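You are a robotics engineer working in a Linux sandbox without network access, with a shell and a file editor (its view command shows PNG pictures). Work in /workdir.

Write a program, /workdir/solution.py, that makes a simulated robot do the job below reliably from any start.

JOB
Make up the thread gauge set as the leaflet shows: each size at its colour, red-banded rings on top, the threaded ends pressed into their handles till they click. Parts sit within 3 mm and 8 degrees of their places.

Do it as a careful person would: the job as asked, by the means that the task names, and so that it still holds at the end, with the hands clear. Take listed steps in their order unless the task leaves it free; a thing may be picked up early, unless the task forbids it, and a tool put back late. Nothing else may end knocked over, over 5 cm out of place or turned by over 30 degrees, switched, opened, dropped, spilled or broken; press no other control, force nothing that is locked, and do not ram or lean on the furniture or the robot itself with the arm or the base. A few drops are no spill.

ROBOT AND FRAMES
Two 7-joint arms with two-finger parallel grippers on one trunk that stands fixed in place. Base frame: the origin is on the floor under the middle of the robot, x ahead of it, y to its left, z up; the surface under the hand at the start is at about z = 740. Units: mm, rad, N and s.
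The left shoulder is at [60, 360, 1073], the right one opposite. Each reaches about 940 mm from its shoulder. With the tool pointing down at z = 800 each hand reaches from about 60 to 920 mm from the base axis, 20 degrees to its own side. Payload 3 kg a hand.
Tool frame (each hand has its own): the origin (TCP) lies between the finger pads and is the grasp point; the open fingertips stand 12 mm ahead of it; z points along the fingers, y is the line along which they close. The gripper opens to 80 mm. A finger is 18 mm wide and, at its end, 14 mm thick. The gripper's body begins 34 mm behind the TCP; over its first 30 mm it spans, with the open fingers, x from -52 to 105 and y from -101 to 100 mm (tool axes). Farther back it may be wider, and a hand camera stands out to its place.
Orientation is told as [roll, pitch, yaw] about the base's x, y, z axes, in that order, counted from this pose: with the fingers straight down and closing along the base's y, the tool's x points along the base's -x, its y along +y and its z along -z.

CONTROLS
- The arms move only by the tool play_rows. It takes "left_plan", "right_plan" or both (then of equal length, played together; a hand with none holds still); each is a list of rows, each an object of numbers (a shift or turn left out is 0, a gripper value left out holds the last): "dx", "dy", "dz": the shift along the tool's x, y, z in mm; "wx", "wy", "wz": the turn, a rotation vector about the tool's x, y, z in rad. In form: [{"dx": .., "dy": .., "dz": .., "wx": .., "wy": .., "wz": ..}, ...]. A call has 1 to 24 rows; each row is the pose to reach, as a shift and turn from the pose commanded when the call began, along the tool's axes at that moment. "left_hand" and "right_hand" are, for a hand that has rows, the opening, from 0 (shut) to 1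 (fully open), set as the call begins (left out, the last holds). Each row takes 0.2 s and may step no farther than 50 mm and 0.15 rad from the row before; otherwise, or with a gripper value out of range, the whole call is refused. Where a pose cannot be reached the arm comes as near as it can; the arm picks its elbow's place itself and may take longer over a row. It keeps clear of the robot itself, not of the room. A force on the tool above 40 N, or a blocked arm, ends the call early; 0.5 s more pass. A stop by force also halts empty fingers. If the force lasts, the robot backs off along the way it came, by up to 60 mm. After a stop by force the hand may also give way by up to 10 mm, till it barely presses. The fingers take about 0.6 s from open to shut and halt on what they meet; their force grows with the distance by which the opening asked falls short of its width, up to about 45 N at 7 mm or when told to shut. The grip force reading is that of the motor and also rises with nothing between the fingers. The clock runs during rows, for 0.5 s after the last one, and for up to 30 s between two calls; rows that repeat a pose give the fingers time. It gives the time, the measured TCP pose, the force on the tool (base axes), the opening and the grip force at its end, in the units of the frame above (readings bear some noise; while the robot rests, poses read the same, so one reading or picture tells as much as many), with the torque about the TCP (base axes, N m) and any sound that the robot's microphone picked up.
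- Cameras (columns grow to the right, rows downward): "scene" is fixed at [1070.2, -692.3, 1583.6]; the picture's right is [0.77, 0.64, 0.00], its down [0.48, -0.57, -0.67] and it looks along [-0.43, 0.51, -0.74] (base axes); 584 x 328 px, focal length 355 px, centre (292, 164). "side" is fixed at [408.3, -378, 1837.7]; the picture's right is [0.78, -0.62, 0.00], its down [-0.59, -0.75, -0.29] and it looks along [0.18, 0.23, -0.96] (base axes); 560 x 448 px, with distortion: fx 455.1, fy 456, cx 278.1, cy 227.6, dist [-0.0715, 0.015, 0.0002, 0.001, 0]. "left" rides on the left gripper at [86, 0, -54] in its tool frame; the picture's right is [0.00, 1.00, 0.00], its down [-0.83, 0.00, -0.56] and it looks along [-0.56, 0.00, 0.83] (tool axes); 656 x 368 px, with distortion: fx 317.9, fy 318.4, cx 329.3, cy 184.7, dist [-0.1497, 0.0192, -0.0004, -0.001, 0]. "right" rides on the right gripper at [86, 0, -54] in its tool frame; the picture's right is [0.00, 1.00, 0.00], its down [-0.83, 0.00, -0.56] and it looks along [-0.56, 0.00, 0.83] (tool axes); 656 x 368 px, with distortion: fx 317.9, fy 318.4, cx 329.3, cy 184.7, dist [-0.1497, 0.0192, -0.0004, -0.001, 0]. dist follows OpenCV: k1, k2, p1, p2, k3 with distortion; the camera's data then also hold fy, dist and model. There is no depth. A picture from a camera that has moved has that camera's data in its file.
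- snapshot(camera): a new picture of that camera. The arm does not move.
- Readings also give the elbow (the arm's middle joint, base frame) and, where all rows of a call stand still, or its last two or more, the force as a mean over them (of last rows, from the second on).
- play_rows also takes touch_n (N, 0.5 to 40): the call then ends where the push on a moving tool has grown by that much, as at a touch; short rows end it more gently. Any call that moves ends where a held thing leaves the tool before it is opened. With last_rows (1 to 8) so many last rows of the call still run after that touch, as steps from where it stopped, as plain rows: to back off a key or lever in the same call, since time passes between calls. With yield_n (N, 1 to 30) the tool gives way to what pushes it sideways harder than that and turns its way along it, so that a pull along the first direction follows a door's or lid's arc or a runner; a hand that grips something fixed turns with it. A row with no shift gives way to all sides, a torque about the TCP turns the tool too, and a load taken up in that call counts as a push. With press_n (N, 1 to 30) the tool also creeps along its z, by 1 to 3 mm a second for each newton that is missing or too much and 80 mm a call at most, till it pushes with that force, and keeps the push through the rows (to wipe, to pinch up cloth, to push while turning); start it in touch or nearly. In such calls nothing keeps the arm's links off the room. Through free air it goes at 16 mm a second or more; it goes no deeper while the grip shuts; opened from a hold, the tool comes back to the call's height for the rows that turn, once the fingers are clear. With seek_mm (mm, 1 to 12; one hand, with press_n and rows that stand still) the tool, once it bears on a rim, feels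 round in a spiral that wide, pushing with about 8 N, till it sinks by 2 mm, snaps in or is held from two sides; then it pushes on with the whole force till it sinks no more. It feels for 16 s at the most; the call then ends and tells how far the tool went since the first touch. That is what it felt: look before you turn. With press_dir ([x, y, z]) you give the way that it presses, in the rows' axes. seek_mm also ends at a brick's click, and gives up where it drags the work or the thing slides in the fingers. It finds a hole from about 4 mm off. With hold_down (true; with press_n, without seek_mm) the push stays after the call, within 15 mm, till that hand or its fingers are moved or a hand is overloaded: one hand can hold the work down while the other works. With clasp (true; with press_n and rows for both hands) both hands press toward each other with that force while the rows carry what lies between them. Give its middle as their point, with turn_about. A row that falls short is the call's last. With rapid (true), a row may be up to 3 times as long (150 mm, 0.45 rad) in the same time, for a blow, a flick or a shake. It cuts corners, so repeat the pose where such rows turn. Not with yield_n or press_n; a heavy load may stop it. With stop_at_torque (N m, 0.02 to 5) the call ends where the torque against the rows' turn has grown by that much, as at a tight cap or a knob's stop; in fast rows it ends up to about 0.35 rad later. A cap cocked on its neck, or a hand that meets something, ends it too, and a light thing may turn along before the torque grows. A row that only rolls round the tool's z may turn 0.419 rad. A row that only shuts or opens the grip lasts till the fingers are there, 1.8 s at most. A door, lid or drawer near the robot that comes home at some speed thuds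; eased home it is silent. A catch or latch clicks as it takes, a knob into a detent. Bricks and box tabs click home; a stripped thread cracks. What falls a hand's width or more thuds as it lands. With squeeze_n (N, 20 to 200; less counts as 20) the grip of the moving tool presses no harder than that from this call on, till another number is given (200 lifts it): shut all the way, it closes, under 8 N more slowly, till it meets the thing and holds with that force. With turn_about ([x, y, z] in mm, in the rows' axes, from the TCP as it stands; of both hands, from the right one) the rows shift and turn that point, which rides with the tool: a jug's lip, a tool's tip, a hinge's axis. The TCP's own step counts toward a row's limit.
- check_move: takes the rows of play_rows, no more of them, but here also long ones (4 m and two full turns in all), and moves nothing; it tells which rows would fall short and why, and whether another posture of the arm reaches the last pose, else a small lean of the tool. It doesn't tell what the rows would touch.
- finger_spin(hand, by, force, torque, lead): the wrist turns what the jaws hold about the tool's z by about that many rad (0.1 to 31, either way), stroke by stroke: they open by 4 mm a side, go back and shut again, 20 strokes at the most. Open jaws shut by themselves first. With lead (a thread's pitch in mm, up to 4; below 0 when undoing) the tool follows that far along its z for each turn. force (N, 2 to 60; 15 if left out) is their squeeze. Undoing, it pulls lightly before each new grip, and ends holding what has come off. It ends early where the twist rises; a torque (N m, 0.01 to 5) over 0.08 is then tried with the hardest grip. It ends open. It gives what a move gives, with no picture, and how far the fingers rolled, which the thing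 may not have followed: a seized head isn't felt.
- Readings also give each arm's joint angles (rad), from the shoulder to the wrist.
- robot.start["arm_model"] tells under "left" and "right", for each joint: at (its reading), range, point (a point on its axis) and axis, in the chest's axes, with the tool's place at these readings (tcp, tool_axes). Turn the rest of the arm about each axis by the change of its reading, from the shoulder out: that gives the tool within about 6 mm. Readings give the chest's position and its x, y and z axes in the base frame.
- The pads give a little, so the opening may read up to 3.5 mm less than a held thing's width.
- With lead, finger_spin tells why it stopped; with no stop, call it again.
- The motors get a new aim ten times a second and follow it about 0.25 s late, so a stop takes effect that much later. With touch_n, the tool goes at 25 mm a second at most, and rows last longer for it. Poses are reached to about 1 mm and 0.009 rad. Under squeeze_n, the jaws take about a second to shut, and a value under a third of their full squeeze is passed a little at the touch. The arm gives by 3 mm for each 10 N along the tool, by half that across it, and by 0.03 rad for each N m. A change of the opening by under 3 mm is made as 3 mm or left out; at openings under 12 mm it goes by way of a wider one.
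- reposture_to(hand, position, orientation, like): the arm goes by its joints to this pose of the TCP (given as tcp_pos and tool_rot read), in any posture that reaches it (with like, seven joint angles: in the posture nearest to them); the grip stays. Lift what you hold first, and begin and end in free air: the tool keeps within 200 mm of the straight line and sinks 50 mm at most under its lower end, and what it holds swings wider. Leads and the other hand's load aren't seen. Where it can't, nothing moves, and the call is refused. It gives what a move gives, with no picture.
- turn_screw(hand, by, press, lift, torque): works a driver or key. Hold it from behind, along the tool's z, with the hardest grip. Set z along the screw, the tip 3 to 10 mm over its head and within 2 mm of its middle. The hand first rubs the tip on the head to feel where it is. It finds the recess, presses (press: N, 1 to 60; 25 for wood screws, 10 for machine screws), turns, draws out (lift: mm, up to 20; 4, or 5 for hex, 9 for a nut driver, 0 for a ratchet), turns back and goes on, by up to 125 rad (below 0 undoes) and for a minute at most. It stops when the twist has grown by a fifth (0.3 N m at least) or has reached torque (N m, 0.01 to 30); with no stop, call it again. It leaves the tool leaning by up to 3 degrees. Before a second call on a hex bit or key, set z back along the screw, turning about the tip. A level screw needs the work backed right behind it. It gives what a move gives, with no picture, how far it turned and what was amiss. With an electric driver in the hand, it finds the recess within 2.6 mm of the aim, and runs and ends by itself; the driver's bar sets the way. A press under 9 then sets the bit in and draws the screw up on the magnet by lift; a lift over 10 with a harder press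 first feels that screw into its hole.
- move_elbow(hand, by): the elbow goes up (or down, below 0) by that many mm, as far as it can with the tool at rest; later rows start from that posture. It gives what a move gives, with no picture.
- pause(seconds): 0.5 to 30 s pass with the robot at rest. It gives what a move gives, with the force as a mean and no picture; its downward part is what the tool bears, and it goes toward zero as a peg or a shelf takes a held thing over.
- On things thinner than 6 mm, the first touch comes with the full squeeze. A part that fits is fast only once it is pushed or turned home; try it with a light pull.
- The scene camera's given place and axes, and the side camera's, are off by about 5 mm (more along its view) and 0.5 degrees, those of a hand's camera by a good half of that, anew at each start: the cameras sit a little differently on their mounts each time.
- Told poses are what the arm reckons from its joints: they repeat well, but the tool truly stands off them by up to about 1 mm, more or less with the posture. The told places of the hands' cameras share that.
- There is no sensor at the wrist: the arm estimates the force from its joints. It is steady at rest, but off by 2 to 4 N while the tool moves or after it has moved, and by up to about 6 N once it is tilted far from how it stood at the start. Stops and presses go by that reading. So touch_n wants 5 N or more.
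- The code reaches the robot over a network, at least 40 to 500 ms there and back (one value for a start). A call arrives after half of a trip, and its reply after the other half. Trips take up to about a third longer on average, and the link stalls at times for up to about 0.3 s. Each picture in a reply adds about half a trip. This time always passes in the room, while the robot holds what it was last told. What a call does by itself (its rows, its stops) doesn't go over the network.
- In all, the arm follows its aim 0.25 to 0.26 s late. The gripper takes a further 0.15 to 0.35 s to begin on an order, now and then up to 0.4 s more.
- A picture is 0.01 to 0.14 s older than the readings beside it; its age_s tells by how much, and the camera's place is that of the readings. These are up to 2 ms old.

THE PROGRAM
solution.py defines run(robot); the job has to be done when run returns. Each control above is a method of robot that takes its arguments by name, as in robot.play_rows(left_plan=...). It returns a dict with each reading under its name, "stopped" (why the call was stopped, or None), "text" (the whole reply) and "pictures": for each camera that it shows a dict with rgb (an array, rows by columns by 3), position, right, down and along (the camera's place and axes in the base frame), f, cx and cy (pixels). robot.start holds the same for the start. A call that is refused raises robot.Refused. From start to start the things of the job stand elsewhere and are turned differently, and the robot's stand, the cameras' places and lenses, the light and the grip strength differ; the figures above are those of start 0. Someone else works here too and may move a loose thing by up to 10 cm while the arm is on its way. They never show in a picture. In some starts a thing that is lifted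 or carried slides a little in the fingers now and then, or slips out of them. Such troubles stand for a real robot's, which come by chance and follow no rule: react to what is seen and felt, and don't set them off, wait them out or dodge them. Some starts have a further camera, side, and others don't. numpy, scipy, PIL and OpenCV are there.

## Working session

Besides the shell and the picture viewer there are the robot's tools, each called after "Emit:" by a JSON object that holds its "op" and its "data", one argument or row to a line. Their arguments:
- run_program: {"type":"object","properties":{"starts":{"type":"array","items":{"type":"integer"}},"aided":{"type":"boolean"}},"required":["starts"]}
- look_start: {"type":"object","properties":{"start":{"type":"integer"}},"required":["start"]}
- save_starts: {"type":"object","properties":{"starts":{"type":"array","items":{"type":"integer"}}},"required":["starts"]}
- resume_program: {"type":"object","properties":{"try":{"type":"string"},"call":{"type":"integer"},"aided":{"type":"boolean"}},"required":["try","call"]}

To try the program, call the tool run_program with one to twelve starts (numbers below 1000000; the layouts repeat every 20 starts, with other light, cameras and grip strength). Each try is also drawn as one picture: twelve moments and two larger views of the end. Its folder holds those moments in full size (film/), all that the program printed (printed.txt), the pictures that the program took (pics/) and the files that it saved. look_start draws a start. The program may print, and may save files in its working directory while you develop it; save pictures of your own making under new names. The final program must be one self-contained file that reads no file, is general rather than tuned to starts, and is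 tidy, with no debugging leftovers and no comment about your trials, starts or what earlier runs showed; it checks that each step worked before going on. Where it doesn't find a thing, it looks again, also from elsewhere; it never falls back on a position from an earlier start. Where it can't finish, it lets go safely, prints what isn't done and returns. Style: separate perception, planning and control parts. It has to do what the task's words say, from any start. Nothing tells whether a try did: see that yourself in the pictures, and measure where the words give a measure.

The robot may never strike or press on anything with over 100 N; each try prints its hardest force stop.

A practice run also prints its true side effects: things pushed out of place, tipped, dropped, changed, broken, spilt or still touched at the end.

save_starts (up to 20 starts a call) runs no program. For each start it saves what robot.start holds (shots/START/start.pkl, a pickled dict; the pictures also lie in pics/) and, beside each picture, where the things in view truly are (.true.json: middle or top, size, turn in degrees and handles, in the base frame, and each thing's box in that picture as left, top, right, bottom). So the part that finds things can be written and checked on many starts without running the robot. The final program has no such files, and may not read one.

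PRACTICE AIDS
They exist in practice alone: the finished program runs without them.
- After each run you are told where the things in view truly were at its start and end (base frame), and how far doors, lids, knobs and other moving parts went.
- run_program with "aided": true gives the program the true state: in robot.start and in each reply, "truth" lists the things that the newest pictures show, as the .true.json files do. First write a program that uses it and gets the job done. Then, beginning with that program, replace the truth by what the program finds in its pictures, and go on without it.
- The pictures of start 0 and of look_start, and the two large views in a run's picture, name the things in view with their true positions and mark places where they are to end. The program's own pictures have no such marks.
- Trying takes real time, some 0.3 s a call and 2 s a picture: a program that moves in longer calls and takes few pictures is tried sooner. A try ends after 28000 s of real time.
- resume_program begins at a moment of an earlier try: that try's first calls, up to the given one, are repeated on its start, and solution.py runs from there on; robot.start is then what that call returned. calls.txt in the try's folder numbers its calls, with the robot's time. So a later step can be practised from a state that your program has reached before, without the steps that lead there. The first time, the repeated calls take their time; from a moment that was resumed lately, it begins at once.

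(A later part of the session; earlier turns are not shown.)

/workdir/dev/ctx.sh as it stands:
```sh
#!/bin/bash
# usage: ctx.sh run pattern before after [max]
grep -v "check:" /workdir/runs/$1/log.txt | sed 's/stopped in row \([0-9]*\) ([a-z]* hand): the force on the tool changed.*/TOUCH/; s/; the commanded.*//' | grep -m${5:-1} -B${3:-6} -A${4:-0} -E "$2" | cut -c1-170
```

View /workdir/v/a.png

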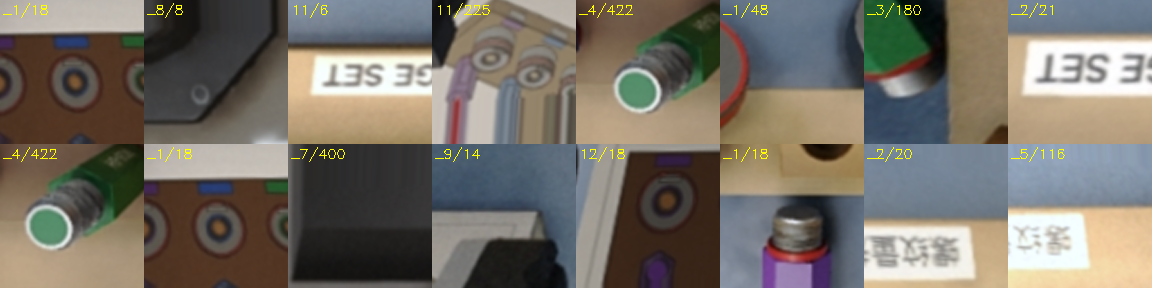

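```bash
cd /workdir && sed -i 's/cut -c1-170/sed "s,\\(.\\) q \\[.*,\\1,; s, stand \\[.*,,; s,play ,,; s,stopped in row . (.* hand): ,," | cut -c1-150/' dev/ctx.sh; dev/ctx.sh 015_start2 "slipped" 3 5 2; echo; dev/ctx.sh 015_start4 "moved|slipped" 3 2 3; echo; dev/ctx.sh 016_start13 slipped 3 0 2; echo;  for r in 015_start1 016_start8 016_start10; do dev/ctx.sh $r "go in" 14 0; echo; done
```

```text
49 170   approach True 0.89 err [ 0.5 -0.7 -0.3] t1/0
51 173     l {'touch_n': 8.0} [618.5 114.4 765.3] F [ 0.6 -1.7  0. ] g 61.0   
53 182     l {} [618.6 114.5 789.3] F [ 1.3 -1.5 -0.1] g 0.0 the held thing left the tool
54 184   SETBACK it slipped out of the fingers
54 184 == M20 go ring clock 102.2
57 191   review True 0.95 err [-0.9  0.  -0.4] t17/16
59 194   plan right seat c1.4 b12 o8.5 w52.3 h6 az180
61 197   review True 0.85 err [-0.2 -0.4 -0.3] t16/16
61 197   approach True 0.89 err [-1.  -0.4  0.4] t16/16
--
241 773     l {'touch_n': 8.0} [733.2  92.2 817.3] F [ 1.7 -0.4 -0.7] g 37.8   
243 786   picked gap 21.1
244 793     l {} [722.1  72.4 856.4] F [ 0.1 -0.8  1.2] g 0.0 the held thing left the tool
245 797   SETBACK it slipped out of the fingers
245 797 == M20 handle clock 439.3
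249 807   review True 0.71 err [-1.7 -0.4  0.4] t1/0
250 809   plan right seat c0.9 b0 o8.5 w25.0 h28 az180
252 812   review True 0.84 err [-1.3 -0.3 -0.2] t1/0
252 812   approach True 0.77 err [-1.3 -0.4 -0.1] t1/0

45 149   review True 0.98 err [ 1.3 -1.6 -1.3] t1/0
46 151   plan left seat c0.9 b0 o8.5 w44.0 h6 az-135
48 156   review False 0.95 err [ 1.9 -1.6 -0.5] t1/0
48 156   SETBACK it has been moved
48 156 == M20 go ring clock 78.4
51 163   review True 0.99 err [-0.1 -0.3 -0.6] t0/0
--
280 758   review True 0.58 err [ 0.6 -1.4  0.3] t0/0
281 759   plan left seat c0.7 b0 o8.5 w21.0 h28 az60
284 766   review False 0.87 err [-0.5  3.4 -0.7] t2/0
284 766   SETBACK it has been moved
284 766 == M16 handle clock 439.8
287 774   review False 0.55 err [  6.6  -3.8 -11.4] t3/0
--
345 1005   approach True 0.71 err [-0.3 -0.6  0. ] t90/90
347 1007     r {'touch_n': 8.0} [ 574.3 -414.4  768.3] F [ 1.5 -0.5 -0.5] g 36.8   
349 1023     r {} [ 573.9 -414.9  792.2] F [ 1.8 -0.6 -1.9] g 0.0 the held thing left the tool
350 1028   SETBACK it slipped out of the fingers
350 1028 == M16 end clock 546.5
353 1034   review True 0.72 err [ 0.3 -2.8  0. ] t90/91

548 1776   approach True 0.71 err [ 0.  -0.5  0.1] t1/0
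550 1779     l {'touch_n': 8.0} [704.7 119.7 820.3] F [-1.7 -0.2  0.6] g 38.0   
552 1793     l {} [704.8 119.7 844.4] F [-0.3  1.6 -0.8] g 0.0 the held thing left the tool
553 1794   SETBACK it slipped out of the fingers
--
658 2068   approach True 0.71 err [-0.5 -0.2  0. ] t0/0
660 2071     l {'touch_n': 8.0} [705.6 119.7 819.1] F [-1.4  0.1 -0.1] g 37.6   
662 2083     l {} [704.6 119.3 842.7] F [-0.7 -1.   0.8] g 0.0 the held thing left the tool
663 2084   SETBACK it slipped out of the fingers

399 1140   approach True 0.52 err [-1.4 -1.8  0. ] t90/90
401 1143     l {'touch_n': 8.0} [485.1 269.4 768. ] F [-0.2 -1.3 -1.9] g 33.3   
403 1153   picked gap 14.3
406 1165   seated M16 handle True 0.93 [-0.1  0.1 -0.7] err [ 0.4 -2.2 -0.4] t1/0 yaw -150.0
406 1165   sight_in shift [0. 0. 0.] rot [0. 0. 0.] err [-0.7 -0.2 -1.8] t0/179 goal [562.1  62.9 856.3]
409 1173     l {'touch_n': 8.0} [562.6  62.6 864.8] F [-0.3 -3.1  0. ] g 14.3 TOUCH
410 1186     l {'press_n': 9} [562.9  62.3 864.8] F [-0.9 -2.3  7.4] g 14.3   
411 1311     l {'press_n': 10, 'seek_mm': 6} [561.1  58.  863.5] F [0.3 0.4 8.4] g 14.6   the left tool went since the first touch: [-1.8, -4.5, -1.2]
414 1320   seated M16 handle True 0.92 [-0.2  0.2 -0.7] err [ 0.6 -2.3 -0.3] t1/0 yaw -144.0
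414 1320   sight_in shift [0. 0. 0.] rot [0. 0. 0.] err [-1.  -0.5 -3.9] t0/177 goal [562.3  62.7 856.3]
417 1329     l {'touch_n': 8.0} [562.8  62.3 863.2] F [-0.4 -2.2  0.3] g 14.6 TOUCH
418 1340     l {'press_n': 9} [563.2  61.8 863.1] F [-1.2 -2.   9.3] g 14.6   
419 1472     l {'press_n': 10, 'seek_mm': 6} [568.7  63.2 863.3] F [-1.9 -1.1  5.3] g 14.6   the left tool went since the first touch: [5.6, 1.5, 0.4]
423 1490     l {'touch_n': 8.0} [487.8 268.  767.8] F [ 0.  -0.1 -1.8] g 14.6   
425 1498   SETBACK it didn't go in

1130 3293   approach True 0.65 err [-4.5 -1.5  0. ] t90/90
1132 3296     l {'touch_n': 8.0} [530.6 116.2 766.6] F [1.2 0.9 1.3] g 33.1   
1134 3310   picked gap 14.4
1137 3324   seated M16 handle True 0.75 [ 0.1 -1.3 -0. ] err [-3.7 -1.8  0.7] t0/0 yaw -30.0
1137 3324   sight_in shift [0. 0. 0.] rot [0. 0. 0.] err [-0.8  0.3  0.6] t0/0 goal [593.6 -90.1 857.5]
1139 3343     l {'touch_n': 8.0} [593.9 -90.1 868.2] F [1.5 1.7 1.8] g 14.4 TOUCH
1140 3357     l {'press_n': 9} [593.8 -90.3 868.2] F [0.8 2.4 7.1] g 14.0   
1141 3499     l {'press_n': 10, 'seek_mm': 6} [589.5 -93.7 868.3] F [ 1.   2.7 10.2] g 14.4   the left tool went since the first touch: [-4.2, -3.7, 0
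1144 3523   seated M16 handle True 0.56 [ 0.1 -1.4 -0. ] err [-3.7 -1.9  0.7] t0/0 yaw -23.0
1144 3523   sight_in shift [0. 0. 0.] rot [0. 0. 0.] err [-0.5  0.1 -0.2] t0/0 goal [593.7 -90.2 857.5]
1147 3547     l {'touch_n': 8.0} [593.7 -90.2 868.1] F [1.1 2.4 1.6] g 14.4 TOUCH
1148 3559     l {'press_n': 9} [593.7 -90.3 868. ] F [0.2 3.3 9.5] g 14.0   
1149 3686     l {'press_n': 10, 'seek_mm': 6} [589.9 -86.5 868.6] F [-0.2  1.7  7.7] g 14.4   the left tool went since the first touch: [-4.0, 4.0, 0.
1152 3707     l {'touch_n': 8.0} [512.8 100.3 766.7] F [ 0.3 -0.8  0.5] g 14.0   
1154 3717   SETBACK it didn't go in

331 1209   approach True 0.59 err [-1.9 -2.7  0.3] t2/0
333 1212     r {'touch_n': 8.0} [ 553.2 -353.1  787.9] F [ 0.7 -0.3  1.6] g 36.5   
335 1229   picked gap 19.2
337 1239   seated M20 handle True 0.79 [0.2 0.3 0.1] err [-0.4 -2.7  0.2] t1/0 yaw -90.0
337 1239   sight_in shift [0. 0. 0.] rot [0. 0. 0.] err [-1.3  1.1  0.2] t0/1 goal [551.4 -10.9 861.4]
340 1271     r {'touch_n': 8.0} [551.8 -10.  871.9] F [-0.2 -1.   1.1] g 19.2 TOUCH
341 1288     r {'press_n': 9} [551.9  -9.9 871.9] F [-0.9 -1.3  8.8] g 19.2   
342 1429     r {'press_n': 10, 'seek_mm': 6} [546.5 -13.7 871.8] F [ 0.1 -1.2  7.7] g 19.2   the right tool went since the first touch: [-5.5, -3.6, -
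345 1455   seated M20 handle True 0.77 [0.  0.5 0.1] err [-0.7 -2.7  0.2] t1/0 yaw -85.0
345 1455   sight_in shift [0. 0. 0.] rot [0. 0. 0.] err [-1.5  0.4 -0.8] t0/2 goal [551.1 -10.7 861.5]
348 1482     r {'touch_n': 8.0} [551.4 -10.8 871.8] F [-0.1 -0.5  1.3] g 19.2 TOUCH
349 1496     r {'press_n': 9} [551.4 -10.8 871.8] F [-1.5 -1.   8.6] g 19.2   
350 1635     r {'press_n': 10, 'seek_mm': 6} [553.2  -4.7 872.6] F [-1.1 -2.8  6.4] g 19.2   the right tool went since the first touch: [1.6, 6.0, 1.1
353 1658     r {'touch_n': 8.0} [ 476.2 -242.4  786.8] F [ 0.5 -0.6  0.4] g 19.2   
355 1670   SETBACK it didn't go in
```

```bash
cd /workdir && wc -l src/*.py && cat build.sh
```

```text
   15 src/00_head.py
  103 src/10_geometry.py
   83 src/12_solids.py
  133 src/14_models.py
   20 src/19_colour.py
   89 src/20_view.py
  149 src/24_fit.py
  104 src/25_gleam.py
  242 src/26_search.py
  135 src/28_scene.py
   72 src/40_chain.py
   76 src/42_terrain.py
   99 src/44_grasps.py
  192 src/46_planner.py
  118 src/60_arm.py
  199 src/70_hands.py
  133 src/80_job.py
 1962 total
#!/bin/bash
cd /workdir; python3 - "$@" <<'P'
import glob,sys
s='\n\n'.join(open(f).read().strip('\n')+'\n' for f in sorted(glob.glob('src/*.py')))
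open('dev/sol.py','w').write(s)
if len(sys.argv)>1:
    extra='' if sys.argv[1]=='final' else '\n\n'+open(sys.argv[1]).read()
    open('solution.py','w').write(s+extra)
P
```

```bash
cd /workdir && cat src/00_head.py src/10_geometry.py src/12_solids.py src/14_models.py
```

```text
"""Makes up the thread gauge set in the leaflet's order: go rings, no-go rings, handles, ends.

Perception fits models of the stand and the parts to the hand cameras' pictures.
Planning picks views, grasps and placings that the arm reaches and that keep clear of the rest.
Control moves the arms, feels for contact, and checks each step before the next one.
Units are mm, rad and N, in the base frame unless a name says otherwise.
"""

from dataclasses import dataclass, replace

import cv2
import numpy as np
from scipy import ndimage
from scipy.optimize import linear_sum_assignment
from scipy.spatial.transform import Rotation
# ======================================================================================
# Geometry
# ======================================================================================

UP = np.array([0.0, 0.0, 1.0])
TOOL_DOWN = np.diag([-1.0, 1.0, -1.0])


def unit(v):
    v = np.asarray(v, float)
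    return v / (np.linalg.norm(v, axis=-1, keepdims=True) + 1e-12)


def turn(rotvec):
    """Rotation matrices of rotation vectors."""
    rotvec = np.asarray(rotvec, float)
    return Rotation.from_rotvec(rotvec.reshape(-1, 3)).as_matrix().reshape(rotvec.shape + (3,))


def rotvec_of(rot):
    return Rotation.from_matrix(rot.reshape(-1, 3, 3)).as_rotvec().reshape(rot.shape[:-1])


def turn_z(angle):
    return turn(np.asarray(angle, float)[..., None] * UP)


def heading(angle):
    """Level unit vectors at these azimuths."""
    angle = np.asarray(angle, float)
    return np.stack([np.cos(angle), np.sin(angle), np.zeros_like(angle)], -1)


def wrap(angle, period=2 * np.pi):
    return (angle + period / 2) % period - period / 2


def swing(a, b):
    """Rotation vectors of the shortest turns from the directions a to b."""
    axis = np.cross(a, b)
    angle = np.arctan2(np.linalg.norm(axis, axis=-1), np.sum(a * b, -1))
    return unit(axis) * angle[..., None]


def frame(z, x):
    """Rotation matrices with this z axis and an x axis as near to x as can be."""
    z, x = np.broadcast_arrays(unit(z), np.asarray(x, float))
    y = unit(np.cross(z, x))
    return np.stack([np.cross(y, z), y, z], -1)


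def apply(rot, v):
    return np.einsum("...ij,...j->...i", rot, v)


def lean_and_yaw(rot):
    """Splits tool orientations into a yaw of the tool pointing down, followed by a lean."""
    lean = swing(-UP, rot[..., 2])
    flat = turn(-lean) @ rot @ TOOL_DOWN
    return lean, np.arctan2(flat[..., 1, 0], flat[..., 0, 0])


def oriented(lean, yaw):
    return turn(lean) @ turn_z(yaw) @ TOOL_DOWN


@dataclass(eq=False)
class Pose:
    """A position and an orientation, or arrays of them."""

    pos: np.ndarray
    rot: np.ndarray

    def world(self, points):
        return np.asarray(points, float) @ self.rot.T + self.pos

    def local(self, points):
        return (np.asarray(points, float) - self.pos) @ self.rot

    def shifted(self, shift):
        return Pose(self.pos + shift, self.rot)

    def __mul__(self, other):
        return Pose(self.pos + apply(self.rot, other.pos), self.rot @ other.rot)

    def __getitem__(self, index):
        return Pose(self.pos[index], self.rot[index])

    def inverse(self):
        return Pose(-self.pos @ self.rot, self.rot.T)


def stacked(poses):
    return Pose(np.array([pose.pos for pose in poses]), np.array([pose.rot for pose in poses]))


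def combinations(*choices):
    """Arrays that together run through all combinations of the choices."""
    return [grid.ravel() for grid in np.meshgrid(*choices, indexing="ij")]


def tilt_of(pose):
    return np.arccos(np.clip(pose.rot[..., 2, 2], -1, 1))
class Prism:
    """A convex piece of one colour, upright in its body's frame."""

    def __init__(self, corners, low, high, colour):
        self.corners, self.low, self.high, self.colour = np.array(corners, float), low, high, colour
        self.sides = np.roll(self.corners, -1, 0) - self.corners
        outward = unit(self.sides[:, ::-1] * [1, -1])
        self.normals = np.r_[np.c_[outward, np.zeros(len(outward))], [UP, -UP]]
        self.offsets = np.r_[(outward * self.corners).sum(1), high, -low]

    def depth(self, eye, rays):
        """How far along each ray the piece is met (inf where it is missed)."""
        rate = rays @ self.normals.T + 1e-12
        cross = (self.offsets - eye @ self.normals.T) / rate
        enter = np.where(rate < 0, cross, 0).max(1)
        return np.where(enter < np.where(rate > 0, cross, np.inf).min(1), enter, np.inf)

    def clearance(self, points):
        """About how far the points lie outside the piece."""
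        return (points @ self.normals.T - self.offsets).max(-1)

    def vertices(self):
        return np.array([(x, y, z) for x, y in self.corners for z in (self.low, self.high)])

    def rim(self, spacing):
        """Points round the cross-section, and the way along it at each."""
        counts = np.ceil(np.linalg.norm(self.sides, axis=1) / spacing).astype(int)
        side = np.repeat(np.arange(len(counts)), counts)
        share = np.concatenate([(np.arange(count) + 0.5) / count for count in counts])
        return self.corners[side] + share[:, None] * self.sides[side], unit(self.sides[side])

    def skin(self, spacing):
        """Points all over the piece's faces."""
        rim = np.r_[self.corners, self.rim(spacing)[0]]
        heights = np.linspace(self.low, self.high, int(np.ceil((self.high - self.low) / spacing)) + 1)
        flat = np.transpose(combinations(*map(np.arange, self.corners.min(0) + spacing / 2, self.corners.max(0), [spacing] * 2)))
        flat = flat[(flat @ self.normals[:-2, :2].T < self.offsets[:-2]).all(1)]
        layers = [(rim, z) for z in heights] + [(flat, self.low), (flat, self.high)]
        return np.concatenate([np.c_[points, np.full(len(points), z)] for points, z in layers])

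    def edges(self, eye, spacing):
        """Points on the rims and on the flanks' outline as seen from eye, and their tangents."""
        flat, along = self.rim(spacing)
        levels = (self.low, self.high) if self.high - self.low > 0.5 else (self.high,)
        points = [np.c_[flat, np.full(len(flat), z)] for z in levels]
        tangents = [np.c_[along, np.zeros(len(flat))]] * len(levels)
        facing = self.normals[:-2] @ eye > self.offsets[:-2]
        count = int((self.high - self.low) / spacing + 0.5)
        heights = self.low + (self.high - self.low) * (np.arange(count) + 0.5) / max(count, 1)
        for corner in self.corners[facing != np.roll(facing, 1)]:
            points.append(np.c_[np.tile(corner, (count, 1)), heights])
            tangents.append(np.tile(UP, (count, 1)))
        return np.concatenate(points), np.concatenate(tangents)


def column(width, low, high, colour, sides=None, at=(0, 0)):
    """A regular prism, this wide across its flats; round unless its sides are counted."""
    sides = sides or 4 * max(4, round(width / 5))
    corners = heading((np.arange(sides) + 0.5) * 2 * np.pi / sides)[:, :2]
    return Prism(corners * width / 2 / np.cos(np.pi / sides) + at, low, high, colour)


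def slab(xs, ys, low, high, colour):
    (x0, x1), (y0, y1) = sorted(xs), sorted(ys)
    return Prism([(x0, y0), (x1, y0), (x1, y1), (x0, y1)], low, high, colour)


@dataclass
class Body:
    pieces: list
    pose: Pose

    def cast(self, eye, rays):
        """The depth and the colour of what each ray meets first."""
        eye, rays = self.pose.local(eye), rays @ self.pose.rot
        depths = np.array([piece.depth(eye, rays) for piece in self.pieces])
        depth = depths.min(0)
        colours = np.array([piece.colour for piece in self.pieces])[depths.argmin(0)]
        return depth, np.where(np.isfinite(depth), colours, ANY)

    def clearance(self, points):
        points = self.pose.local(points)
        return np.min([piece.clearance(points) for piece in self.pieces], 0)
# ======================================================================================
# What the things look like
# ======================================================================================

YELLOW, GREEN, BLUE, PURPLE, RED, DARK, ORANGE, STEEL, DULL, ANY = range(10)
SIZES = (12, 16, 20, 24)
KINDS = ("go ring", "no-go ring", "handle", "end")

TABLE_Z, MAT_Z, BLOCK_Z, STAND_Z = 740.0, 752.0, 769.0, 778.0
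MAT_HALF, STAND_HALF = np.array([130.0, 400.0]), np.array([66.5, 146.0])
COLUMN_Y = (113.2, 50.0, -21.1, -99.2)
PATCH_X, PEG_X, HOLE_X = -57.8, -18.0, 42.0
HOLE_DEPTH, SHANK_LENGTH, SOCKET_DEPTH, UNPRESSED, BLOCK_FLOOR_Z = 15.0, 14.0, 15.0, 4.5, 753.5
LEAFLET_WIDTH, LEAFLET_LENGTH, LEAFLET_LEAN = 420.0, 305.0, np.radians(28)
HANDLE_BLOCKS = ((95, 275), (95, 205), (95, -275), (95, -205))
END_BLOCKS = ((45, 365), (-40, 365), (45, -365), (-40, -365))


def peg_height(index):
    return 22.0 + 3 * index


def face(width, z, colour, layer, **options):
    """A mark on a top face; later layers cover earlier ones."""
    return column(width, z, z + 0.02 * layer, colour, **options)


def stand_pieces():
    pieces = [slab((-66.5, 66.5), (-146, 146), MAT_Z, STAND_Z, DULL)]
    for i, (size, y) in enumerate(zip(SIZES, COLUMN_Y)):
        pieces += [slab((PATCH_X - 6, PATCH_X + 6), (y - 18, y + 18), STAND_Z, STAND_Z + 0.02, i),
                   face(size + 1.2, STAND_Z, DARK, 1, at=(HOLE_X, y)),
                   column(0.8 * size, STAND_Z, STAND_Z + peg_height(i), DULL, at=(PEG_X, y))]
    return pieces


def mat_pieces():
    pieces = [slab(MAT_HALF[0] * np.array([-1, 1]), MAT_HALF[1] * np.array([-1, 1]), TABLE_Z, MAT_Z, DULL)]
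    for size, handle_at, end_at in zip(SIZES, HANDLE_BLOCKS, END_BLOCKS):
        for at, hole, width in ((handle_at, size + 0.8, size + 16.6), (end_at, 0.56 * size + 0.9, 0.56 * size + 18.9)):
            pieces += [column(width, MAT_Z, BLOCK_Z, DULL, 4, at), face(hole, BLOCK_Z, DARK, 1, at=at)]
    for x in (-1, 1):
        for y in (-1, 1):
            pieces += [slab((67 * x, 73 * x), (127 * y, 153 * y), MAT_Z, MAT_Z + 10, DULL),
                       slab((48 * x, 73 * x), (147 * y, 153 * y), MAT_Z, MAT_Z + 10, DULL)]
    return pieces


def leaflet_body(foot):
    """The leaflet's panel, leaning back from the middle of its front edge."""
    panel = slab((0, 4), (-LEAFLET_WIDTH / 2 - 3, LEAFLET_WIDTH / 2 + 3), 0, LEAFLET_LENGTH, DULL)
    return Body([panel], foot * Pose(np.array([0, 0, 4.0]), turn([0, LEAFLET_LEAN, 0])))


class Part:
    """One of the sixteen parts. Its frame has the origin in its middle and z upward as it is to sit."""

    def __init__(self, kind, index):
        self.kind, self.index, self.size = kind, index, SIZES[index]
        self.name = f"M{self.size} {kind}"
        self.pose, self.score, self.placed = None, 0.0, False
        self.failed_grasps, self.setbacks = [], 0
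        if kind == "handle":
            self.width, self.length, self.stem = self.size + 5.0, 75.0, self.size - 1.0
        elif kind == "end":
            self.width, self.length, self.stem = float(self.size), 33 + self.size / 2, 0.56 * self.size
        else:
            self.width = (37.0, 44.0, 52.3, 57.3)[index]
            self.length = 14.0 + 2 * index if kind == "go ring" else 11.0 + index
        self.is_ring = kind.endswith("ring")
        self.pieces = self.shape()

    def shape(self):
        top, size, shank = self.length / 2, self.size, 0.56 * self.size
        if self.kind == "handle":
            return [column(size - 1, -top, 15 - top, STEEL), column(self.width, 15 - top, 19 - top, RED),
                    column(self.width, 19 - top, top, self.index, 6), face(shank + 1, top, DARK, 1)]
        if self.kind == "end":
            return [column(shank, -top, SHANK_LENGTH - top, STEEL), column(0.94 * size, SHANK_LENGTH - top, top - 2, STEEL),
                    column(0.86 * size, top - 2, top, STEEL), face(0.88 * size - 2.8, top, self.index, 1)]
        faces = [(self.width, STEEL)] if self.kind == "go ring" else [(self.width, RED), (self.width - 5.2, STEEL)]
        faces += [(0.84 * size + 8.3, self.index), (max(0.84 * size + 1.1, 12.2), DARK)]
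        return [column(self.width, -top, top, DULL)] + [face(w, top, c, n + 1) for n, (w, c) in enumerate(faces)]

    def body(self, pose=None):
        return Body(self.pieces, pose or self.pose)

    def distrust(self, tools):
        """A cost for tool poses, in the part's frame, that are like grasps which have failed."""
        costs = np.zeros(len(tools.pos))
        for failed in self.failed_grasps:
            apart = np.linalg.norm(rotvec_of(tools.rot @ failed.rot.T), axis=1) / 0.3 + np.linalg.norm(tools.pos - failed.pos, axis=1) / 12
            costs += 3 * np.exp(-apart ** 2)
        return costs

    def entry(self):
        """How far it goes down from first meeting its peg or hole until the hand leaves it."""
        if self.is_ring:
            return STAND_Z + peg_height(self.index) - (self.seat()[2] - self.length / 2)
        return HOLE_DEPTH if self.kind == "handle" else SOCKET_DEPTH - UNPRESSED

    def seat(self):
        """Where its middle is to be, in the stand's frame."""
        if self.is_ring:
            x, bottom = PEG_X, STAND_Z + (0 if self.kind == "go ring" else Part("go ring", self.index).length)
        else:
            x, bottom = HOLE_X, STAND_Z - HOLE_DEPTH + (0 if self.kind == "handle" else 75 - SOCKET_DEPTH)
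        return np.array([x, COLUMN_Y[self.index], bottom + self.length / 2])


FINGER = [Prism([(0, 11.5), (0, -6), (15.5, -6), (15, 11.5)], -9.3, 9.3, DULL),
          Prism([(3, -6), (12, -36), (29, -36), (27, -22), (15.5, -6)], -10.5, 10.5, DULL)]

PALM = [slab((-22, 22), (-101, 101), -56, -34, DULL), slab((-33, 33), (-101, 101), -100, -56, DULL),
        slab((-52, -20), (-16, 16), -76, -42, DULL), slab((70, 105), (-16, 16), -80, -45, DULL),
        slab((20, 105), (-16, 16), -105, -62, DULL), column(100, -115, -100, DULL),
        column(180, -160, -115, DULL, 12), column(140, -270, -160, DULL, 8)]
CAMERA = Pose(np.array([86.0, 0, -54]), frame([-0.56, 0, 0.83], [0, 1, 0]))


def fingertip_drop(tilt):
    """How far below the TCP the fingers reach when the tool is tilted about their closing line."""
    return 11.5 * np.cos(tilt) + 9.3 * np.abs(np.sin(tilt)) + 0.6


def finger_frames(tool, gap):
    """For each finger: x outward from its pad, y along the tool's z, z across."""
    return {s: tool * Pose(np.array([0, s * gap / 2, 0]), np.array([[0, 0, s], [s, 0, 0], [0, 1.0, 0]])) for s in (-1, 1)}


def pad_face(side):
    """The black face of a finger's pad that the hand's camera sees."""
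    return [slab((0, 9.6), (-5.6, 9.45), 9 * side - 0.01, 9 * side + 0.01, DARK)]
```

```bash
cd /workdir && cat src/19_colour.py src/20_view.py src/24_fit.py
```

```text
# ======================================================================================
# Perception: colours
# ======================================================================================

# For each colour: its hue in degrees, how narrow it is, and the strengths at which it begins and is certain.
HUES = {YELLOW: (84, 2.5, 0.17, 0.36), GREEN: (168, 0.6, 0.05, 0.16), BLUE: (-113, 1.0, 0.17, 0.36),
        PURPLE: (-48, 1.0, 0.03, 0.12), RED: (35, 2.0, 0.10, 0.26), ORANGE: (58, 0.6, 0.42, 0.68)}


def tint(rgb, colour):
    """How much white-balanced pixels have of a colour: below 0 none of it, above 1 certainly that."""
    red, green, blue = np.moveaxis(np.log(rgb + np.float32(10)), -1, 0)
    if colour == DARK:
        return (np.log(100) - (red + green + blue) / 3) / 0.6
    a, b = 0.7071 * (red - green), 0.4082 * (red + green - 2 * blue)
    if colour == STEEL:
        return (0.17 - np.hypot(a, b)) / 0.11
    hue, narrow, begins, certain = HUES[colour]
    cos, sin = np.cos(np.radians(hue)), np.sin(np.radians(hue))
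    return (a * cos + b * sin - narrow * np.abs(b * cos - a * sin) - begins) / (certain - begins)
# ======================================================================================
# Perception: pictures
# ======================================================================================

def told_camera(picture):
    left, _, right = np.linalg.svd(np.c_[picture["right"], picture["down"], picture["along"]])
    return Pose(np.array(picture["position"], float), left @ right)


class View:
    """A hand camera's picture, freed of distortion and of its colour cast."""

    SIZE = (820, 480)

    def __init__(self, picture, arm):
        self.arm, self.tool = arm, arm.pose
        frames = finger_frames(arm.pose, arm.gap)
        self.fingers = [Body(FINGER, pose) for pose in frames.values()]
        self.pads = [Body(pad_face(side), pose) for side, pose in frames.items()]
        self.focal, self.centre = picture["f"], np.array(self.SIZE) / 2
        lens = np.array([[picture["f"], 0, picture["cx"] - 0.5], [0, picture.get("fy", picture["f"]), picture["cy"] - 0.5], [0, 0, 1]])
        self.lens = np.array([[self.focal, 0, self.centre[0]], [0, self.focal, self.centre[1]], [0, 0, 1]])
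        maps = cv2.initUndistortRectifyMap(lens, np.array(picture.get("dist", np.zeros(5)), float), None,
                                           self.lens, self.SIZE, cv2.CV_32FC1)
        self.rgb = cv2.remap(cv2.GaussianBlur(picture["rgb"], (0, 0), 0.6), *maps, cv2.INTER_CUBIC,
                             borderMode=cv2.BORDER_REPLICATE)
        self.valid = cv2.remap(np.ones(picture["rgb"].shape[:2], np.uint8), *maps, cv2.INTER_NEAREST)
        self.valid = cv2.erode(self.valid, np.ones((7, 7)), borderValue=0)
        self.cached_layers = self.cached_sheen = None
        self.place(arm.mount)

    def place(self, mount):
        self.camera = self.tool * mount
        self.eye = self.camera.pos

    def project(self, points):
        seen = self.camera.local(points)
        return self.focal * seen[..., :2] / np.maximum(seen[..., 2:], 1.0) + self.centre

    def rays(self, pixels):
        pixels = np.asarray(pixels, float)
        flat = np.concatenate([(pixels - self.centre) / self.focal, np.ones_like(pixels[..., :1])], -1)
        return unit(flat @ self.camera.rot.T)

    def shows(self, points):
        x, y = np.clip(self.project(points), 0, np.array(self.SIZE) - 1).astype(int).T
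        return self.valid[y, x].T > 0

    def colours(self, pixels):
        found = cv2.remap(self.rgb, pixels.astype(np.float32), None, cv2.INTER_LINEAR)
        return found * self.arm.balance

    def layers(self):
        """For each pixel its share in the parts' colours, and lastly whether it shows the room at all."""
        if self.cached_layers is None:
            room = self.valid.copy()
            for finger in self.fingers:
                for piece in finger.pieces:
                    hull = cv2.convexHull(self.project(finger.pose.world(piece.vertices())).astype(np.int32))
                    cv2.fillConvexPoly(room, hull, 0)
            rgb = self.rgb * self.arm.balance
            shares = [np.clip(tint(rgb, colour), 0, 1) * room for colour in range(STEEL + 1)]
            self.cached_layers = (255 * np.dstack(shares + [room])).astype(np.uint8)
        return self.cached_layers

    def sheen(self):
        """For each pixel how grey it is, how light it is, and its grain: the strength and doubled angle of its edge."""
        if self.cached_sheen is None:
            rgb = self.rgb * self.arm.balance
            logs = np.log(rgb + 10)
            light = logs.mean(-1)
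            steel = np.clip(0.65 * tint(rgb, STEEL) + 0.4, 0, 1) * np.clip((light - 3.9) / 0.4, 0, 1)
            vivid = cv2.GaussianBlur(3 * logs - 2 * light[..., None], (0, 0), 0.7)
            grain = ((cv2.Sobel(vivid, -1, 1, 0) + 1j * cv2.Sobel(vivid, -1, 0, 1)) ** 2).mean(-1) / 64
            grain /= np.abs(grain) + 0.05 * np.sqrt(np.abs(grain)) + 1e-4
            grain = cv2.GaussianBlur(np.dstack([grain.real, grain.imag]).astype(np.float32), (0, 0), 0.8)
            self.cached_sheen = (255 * np.clip(np.dstack([steel, (light - 3.3) / 2.3, grain / 2 + 0.5]), 0, 1)).astype(np.uint8)
        return self.cached_sheen

    def plan(self, image, origin, across, down, size):
        """One of the view's images as it falls on a plane, with a pixel for each step across and down."""
        warp = self.lens @ self.camera.rot.T @ np.c_[across, down, origin - self.eye]
        return cv2.warpPerspective(image, warp, size, flags=cv2.INTER_LINEAR | cv2.WARP_INVERSE_MAP)

    def finger_colour(self):
        """The colour of the fingers' grey stems, as the camera renders it."""
        spots = np.mgrid[4:14:1.0, -18:-13:1.0, 9:10].reshape(3, -1).T
        points = np.concatenate([pad.pose.world(spots * [1, 1, np.sign(pad.pieces[0].low)]) for pad in self.pads])
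        return np.median(cv2.remap(self.rgb, self.project(points)[None].astype(np.float32), None, cv2.INTER_LINEAR)[0], 0)
# ======================================================================================
# Perception: fitting a body's edges to pictures
# ======================================================================================

class Outline:
    """The edges of a body that a view shows past some screens, and where the picture has them."""

    def __init__(self, body, view, screens, reach):
        self.view = view
        self.trace(body, screens)
        if len(self.points):
            self.search(reach)

    def trace(self, body, screens):
        view = self.view
        eye = body.pose.local(view.eye)
        pixel = np.linalg.norm(eye) / view.focal
        spacing = max(2.0, 3.5 * pixel)
        points, tangents = map(np.concatenate, zip(*(p.edges(eye, spacing) for p in body.pieces if p.colour != DULL)))
        points, tangents = body.pose.world(points), tangents @ body.pose.rot.T
        inside = view.shows(points)
        points, tangents = points[inside], tangents[inside]
        far = np.linalg.norm(points - view.eye, axis=1)
        aside = np.cross(tangents, unit(points - view.eye))
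        keep = np.linalg.norm(aside, axis=1) > 0.3
        aside = unit(aside)
        (depth_a, a), (depth_b, b) = (body.cast(view.eye, unit(points + s * aside - view.eye)) for s in (-0.2, 0.2))
        keep &= (a != b) & (np.minimum(a, b) < DULL) & (np.minimum(depth_a, depth_b) > far - 2)
        for screen in screens:
            for s in (-2 * pixel, 2 * pixel):
                keep[keep] = screen.cast(view.eye, unit((points + s * aside - view.eye)[keep]))[0] > far[keep] - 1
        self.points, tangents, outward = points[keep], tangents[keep], (aside * np.sign(b - a)[:, None])[keep]
        self.inner, self.outer = np.minimum(a, b)[keep], np.maximum(a, b)[keep]
        self.pixels = view.project(self.points)
        normals = unit((view.project(self.points + 0.1 * tangents) - self.pixels)[:, ::-1] * [1, -1])
        self.normals = normals * np.sign(((view.project(self.points + 0.1 * outward) - self.pixels) * normals).sum(1))[:, None]

    def search(self, reach):
        """Looks along each normal for the sharpest step from the inner colour to the outer one."""
        steps = np.arange(-reach - 2, reach + 2.01, 0.5)
        rgb = self.view.colours(self.pixels[:, None] + steps[None, :, None] * self.normals[:, None])
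        self.shades = np.zeros((2, *rgb.shape[:2]))
        for shade, colours in zip(self.shades, (self.inner, self.outer)):
            for colour in set(colours[colours < DULL]):
                shade[colours == colour] = tint(rgb[colours == colour], colour)
        inner, outer = np.clip(self.shades, -0.7, 3)
        before, after = slice(None, -8), slice(8, None)
        change = (inner[:, before] - inner[:, after]) + (outer[:, after] - outer[:, before])
        gate = np.clip(change / 0.6, 0, 1) * np.clip(inner[:, before] + 0.6, 0, 1)
        slope = np.linalg.norm(rgb[:, 5:-3] - rgb[:, 3:-5], axis=2)
        steps = steps[4:-4]
        merit = np.sqrt(slope) * (gate + 0.03) / (1 + (steps / (1.5 * reach)) ** 2)
        best, row = np.clip(merit.argmax(1), 1, len(steps) - 2), np.arange(len(rgb))
        a, b, c = merit[row, best - 1], merit[row, best], merit[row, best + 1]
        self.misses = steps[best] + 0.25 * np.clip((a - c) / np.minimum(a - 2 * b + c, -1e-6), -2, 2)
        self.trust = gate[row, best] * np.clip(slope[row, best] / 12, 0, 1) * (b >= a) * (b >= c)

    def rates(self):
        """How far each edge point moves along its normal for each mm that it is shifted."""
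        seen = self.view.camera.local(self.points)
        rates = np.c_[self.normals, -(self.normals * seen[:, :2]).sum(1) / seen[:, 2]]
        return (rates * self.view.focal / seen[:, 2:]) @ self.view.camera.rot.T

    def weights(self, reach):
        return self.trust / (1 + (self.misses / (0.3 * reach)) ** 2)


def outlines(body, views, screens, reach):
    found = (Outline(body, view, [*view.fingers, *screens], reach) for view in views)
    return [outline for outline in found if len(outline.points)]


def twist_rates(rates, levers):
    return np.c_[rates, np.cross(levers, rates)]


def offset(pose, guess):
    """The shift and turn from guess to pose, in base axes."""
    return np.r_[pose.pos - guess.pos, rotvec_of(pose.rot @ guess.rot.T)]


def stiffness(shifts, turns, axes=np.eye(3)):
    """How firmly a guess holds, from how far it may be off along and about these axes."""
    scaled = np.kron(np.eye(2), axes) / np.r_[shifts, turns]
    return scaled @ scaled.T


def align(body, views, held, reaches=(6, 4, 2.5, 1.5, 1.5), screens=()):
    """The pose, near the body's own, at which its edges fit the views best."""
    pose = body.pose
    for reach in reaches:
        normal, right = held.copy(), -held @ offset(pose, body.pose)
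        for outline in outlines(Body(body.pieces, pose), views, screens, reach):
            rates = twist_rates(outline.rates(), outline.points - pose.pos)
            weighted = rates.T * outline.weights(reach) / (0.7 * reach) ** 2
            normal, right = normal + weighted @ rates, right + weighted @ outline.misses
        step = np.linalg.solve(normal, right)
        pose = Pose(pose.pos + step[:3], turn(step[3:]) @ pose.rot)
    return pose


def agreement(body, views, screens=()):
    """From 0 to 1, how well the views bear out the body's edges, colour by colour."""
    found = outlines(body, views, screens, 2.0)
    if not found:
        return 0.0
    colours = np.concatenate([outline.inner for outline in found])
    met = np.concatenate([outline.trust / (1 + (outline.misses / 1.3) ** 4) for outline in found])
    groups = [met[colours == colour] for colour in set(colours)]
    return np.average([group.mean() for group in groups], weights=[len(group) ** 0.5 for group in groups])


def pad_shift(views):
    """The shift of the views' camera, along its own axes, at which the fingers' black pads stand out best."""
    view = views[0]
    dark = np.mean([np.clip(tint(one.rgb, DARK), 0, 1) for one in views], 0, np.float32)
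    shifts = np.transpose(combinations(np.arange(-7, 7.1, 0.7), np.arange(-7, 7.1, 0.7), np.arange(-14, 14.1, 1.4)))
    contrast = 0
    for pad in view.pads:
        rim, along = pad.pieces[0].rim(1.5)
        for side in (-1, 1):
            spots = np.c_[rim + side * 0.8 * along[:, ::-1] * [-1, 1], np.full(len(rim), pad.pieces[0].high)]
            pixels = view.project(pad.pose.world(spots) - (shifts @ view.camera.rot.T)[:, None]).astype(np.float32)
            contrast = contrast + side * cv2.remap(dark, pixels, None, cv2.INTER_LINEAR).sum(1)
    return shifts[contrast.argmax()]


def calibrate(fixture, views):
    """Finds how the views' camera sits on its hand, from the fingers and a level fixture, and the fixture's pose."""
    pose, told = fixture.pose, views[0].arm.mount
    mount = Pose(told.world(pad_shift(views)), told.rot)
    held = 1 / np.array([50, 50, 1.0, 0.1, 4, 4, 4, 0.005, 0.005, 0.005]) ** 2
    for reach in (9, 7, 5, 3, 2, 2):
        strayed = told.inverse() * mount
        normal, right = np.diag(held), -held * np.r_[0, 0, pose.pos[2], 0, strayed.pos, rotvec_of(strayed.rot)]
        for view in views:
            view.place(mount)
        pads = [Outline(pad, view, (), min(reach, 4)) for view in views for pad in view.pads]
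        for outline in pads + outlines(Body(fixture.pieces, pose), views, (), reach):
            rates, camera = outline.rates(), outline.view.camera
            rates = np.c_[twist_rates(rates, outline.points - pose.pos)[:, [0, 1, 2, 5]] * (outline not in pads),
                          -twist_rates(rates @ camera.rot, camera.local(outline.points))]
            weighted = rates.T * outline.weights(reach) / 2.0 ** 2
            normal, right = normal + weighted @ rates, right + weighted @ outline.misses
        step = np.linalg.solve(normal, right)
        pose, mount = Pose(pose.pos + step[:3], turn_z(step[3]) @ pose.rot), mount * Pose(step[4:7], turn(step[7:]))
    for view in views:
        view.place(mount)
    return pose, mount
```

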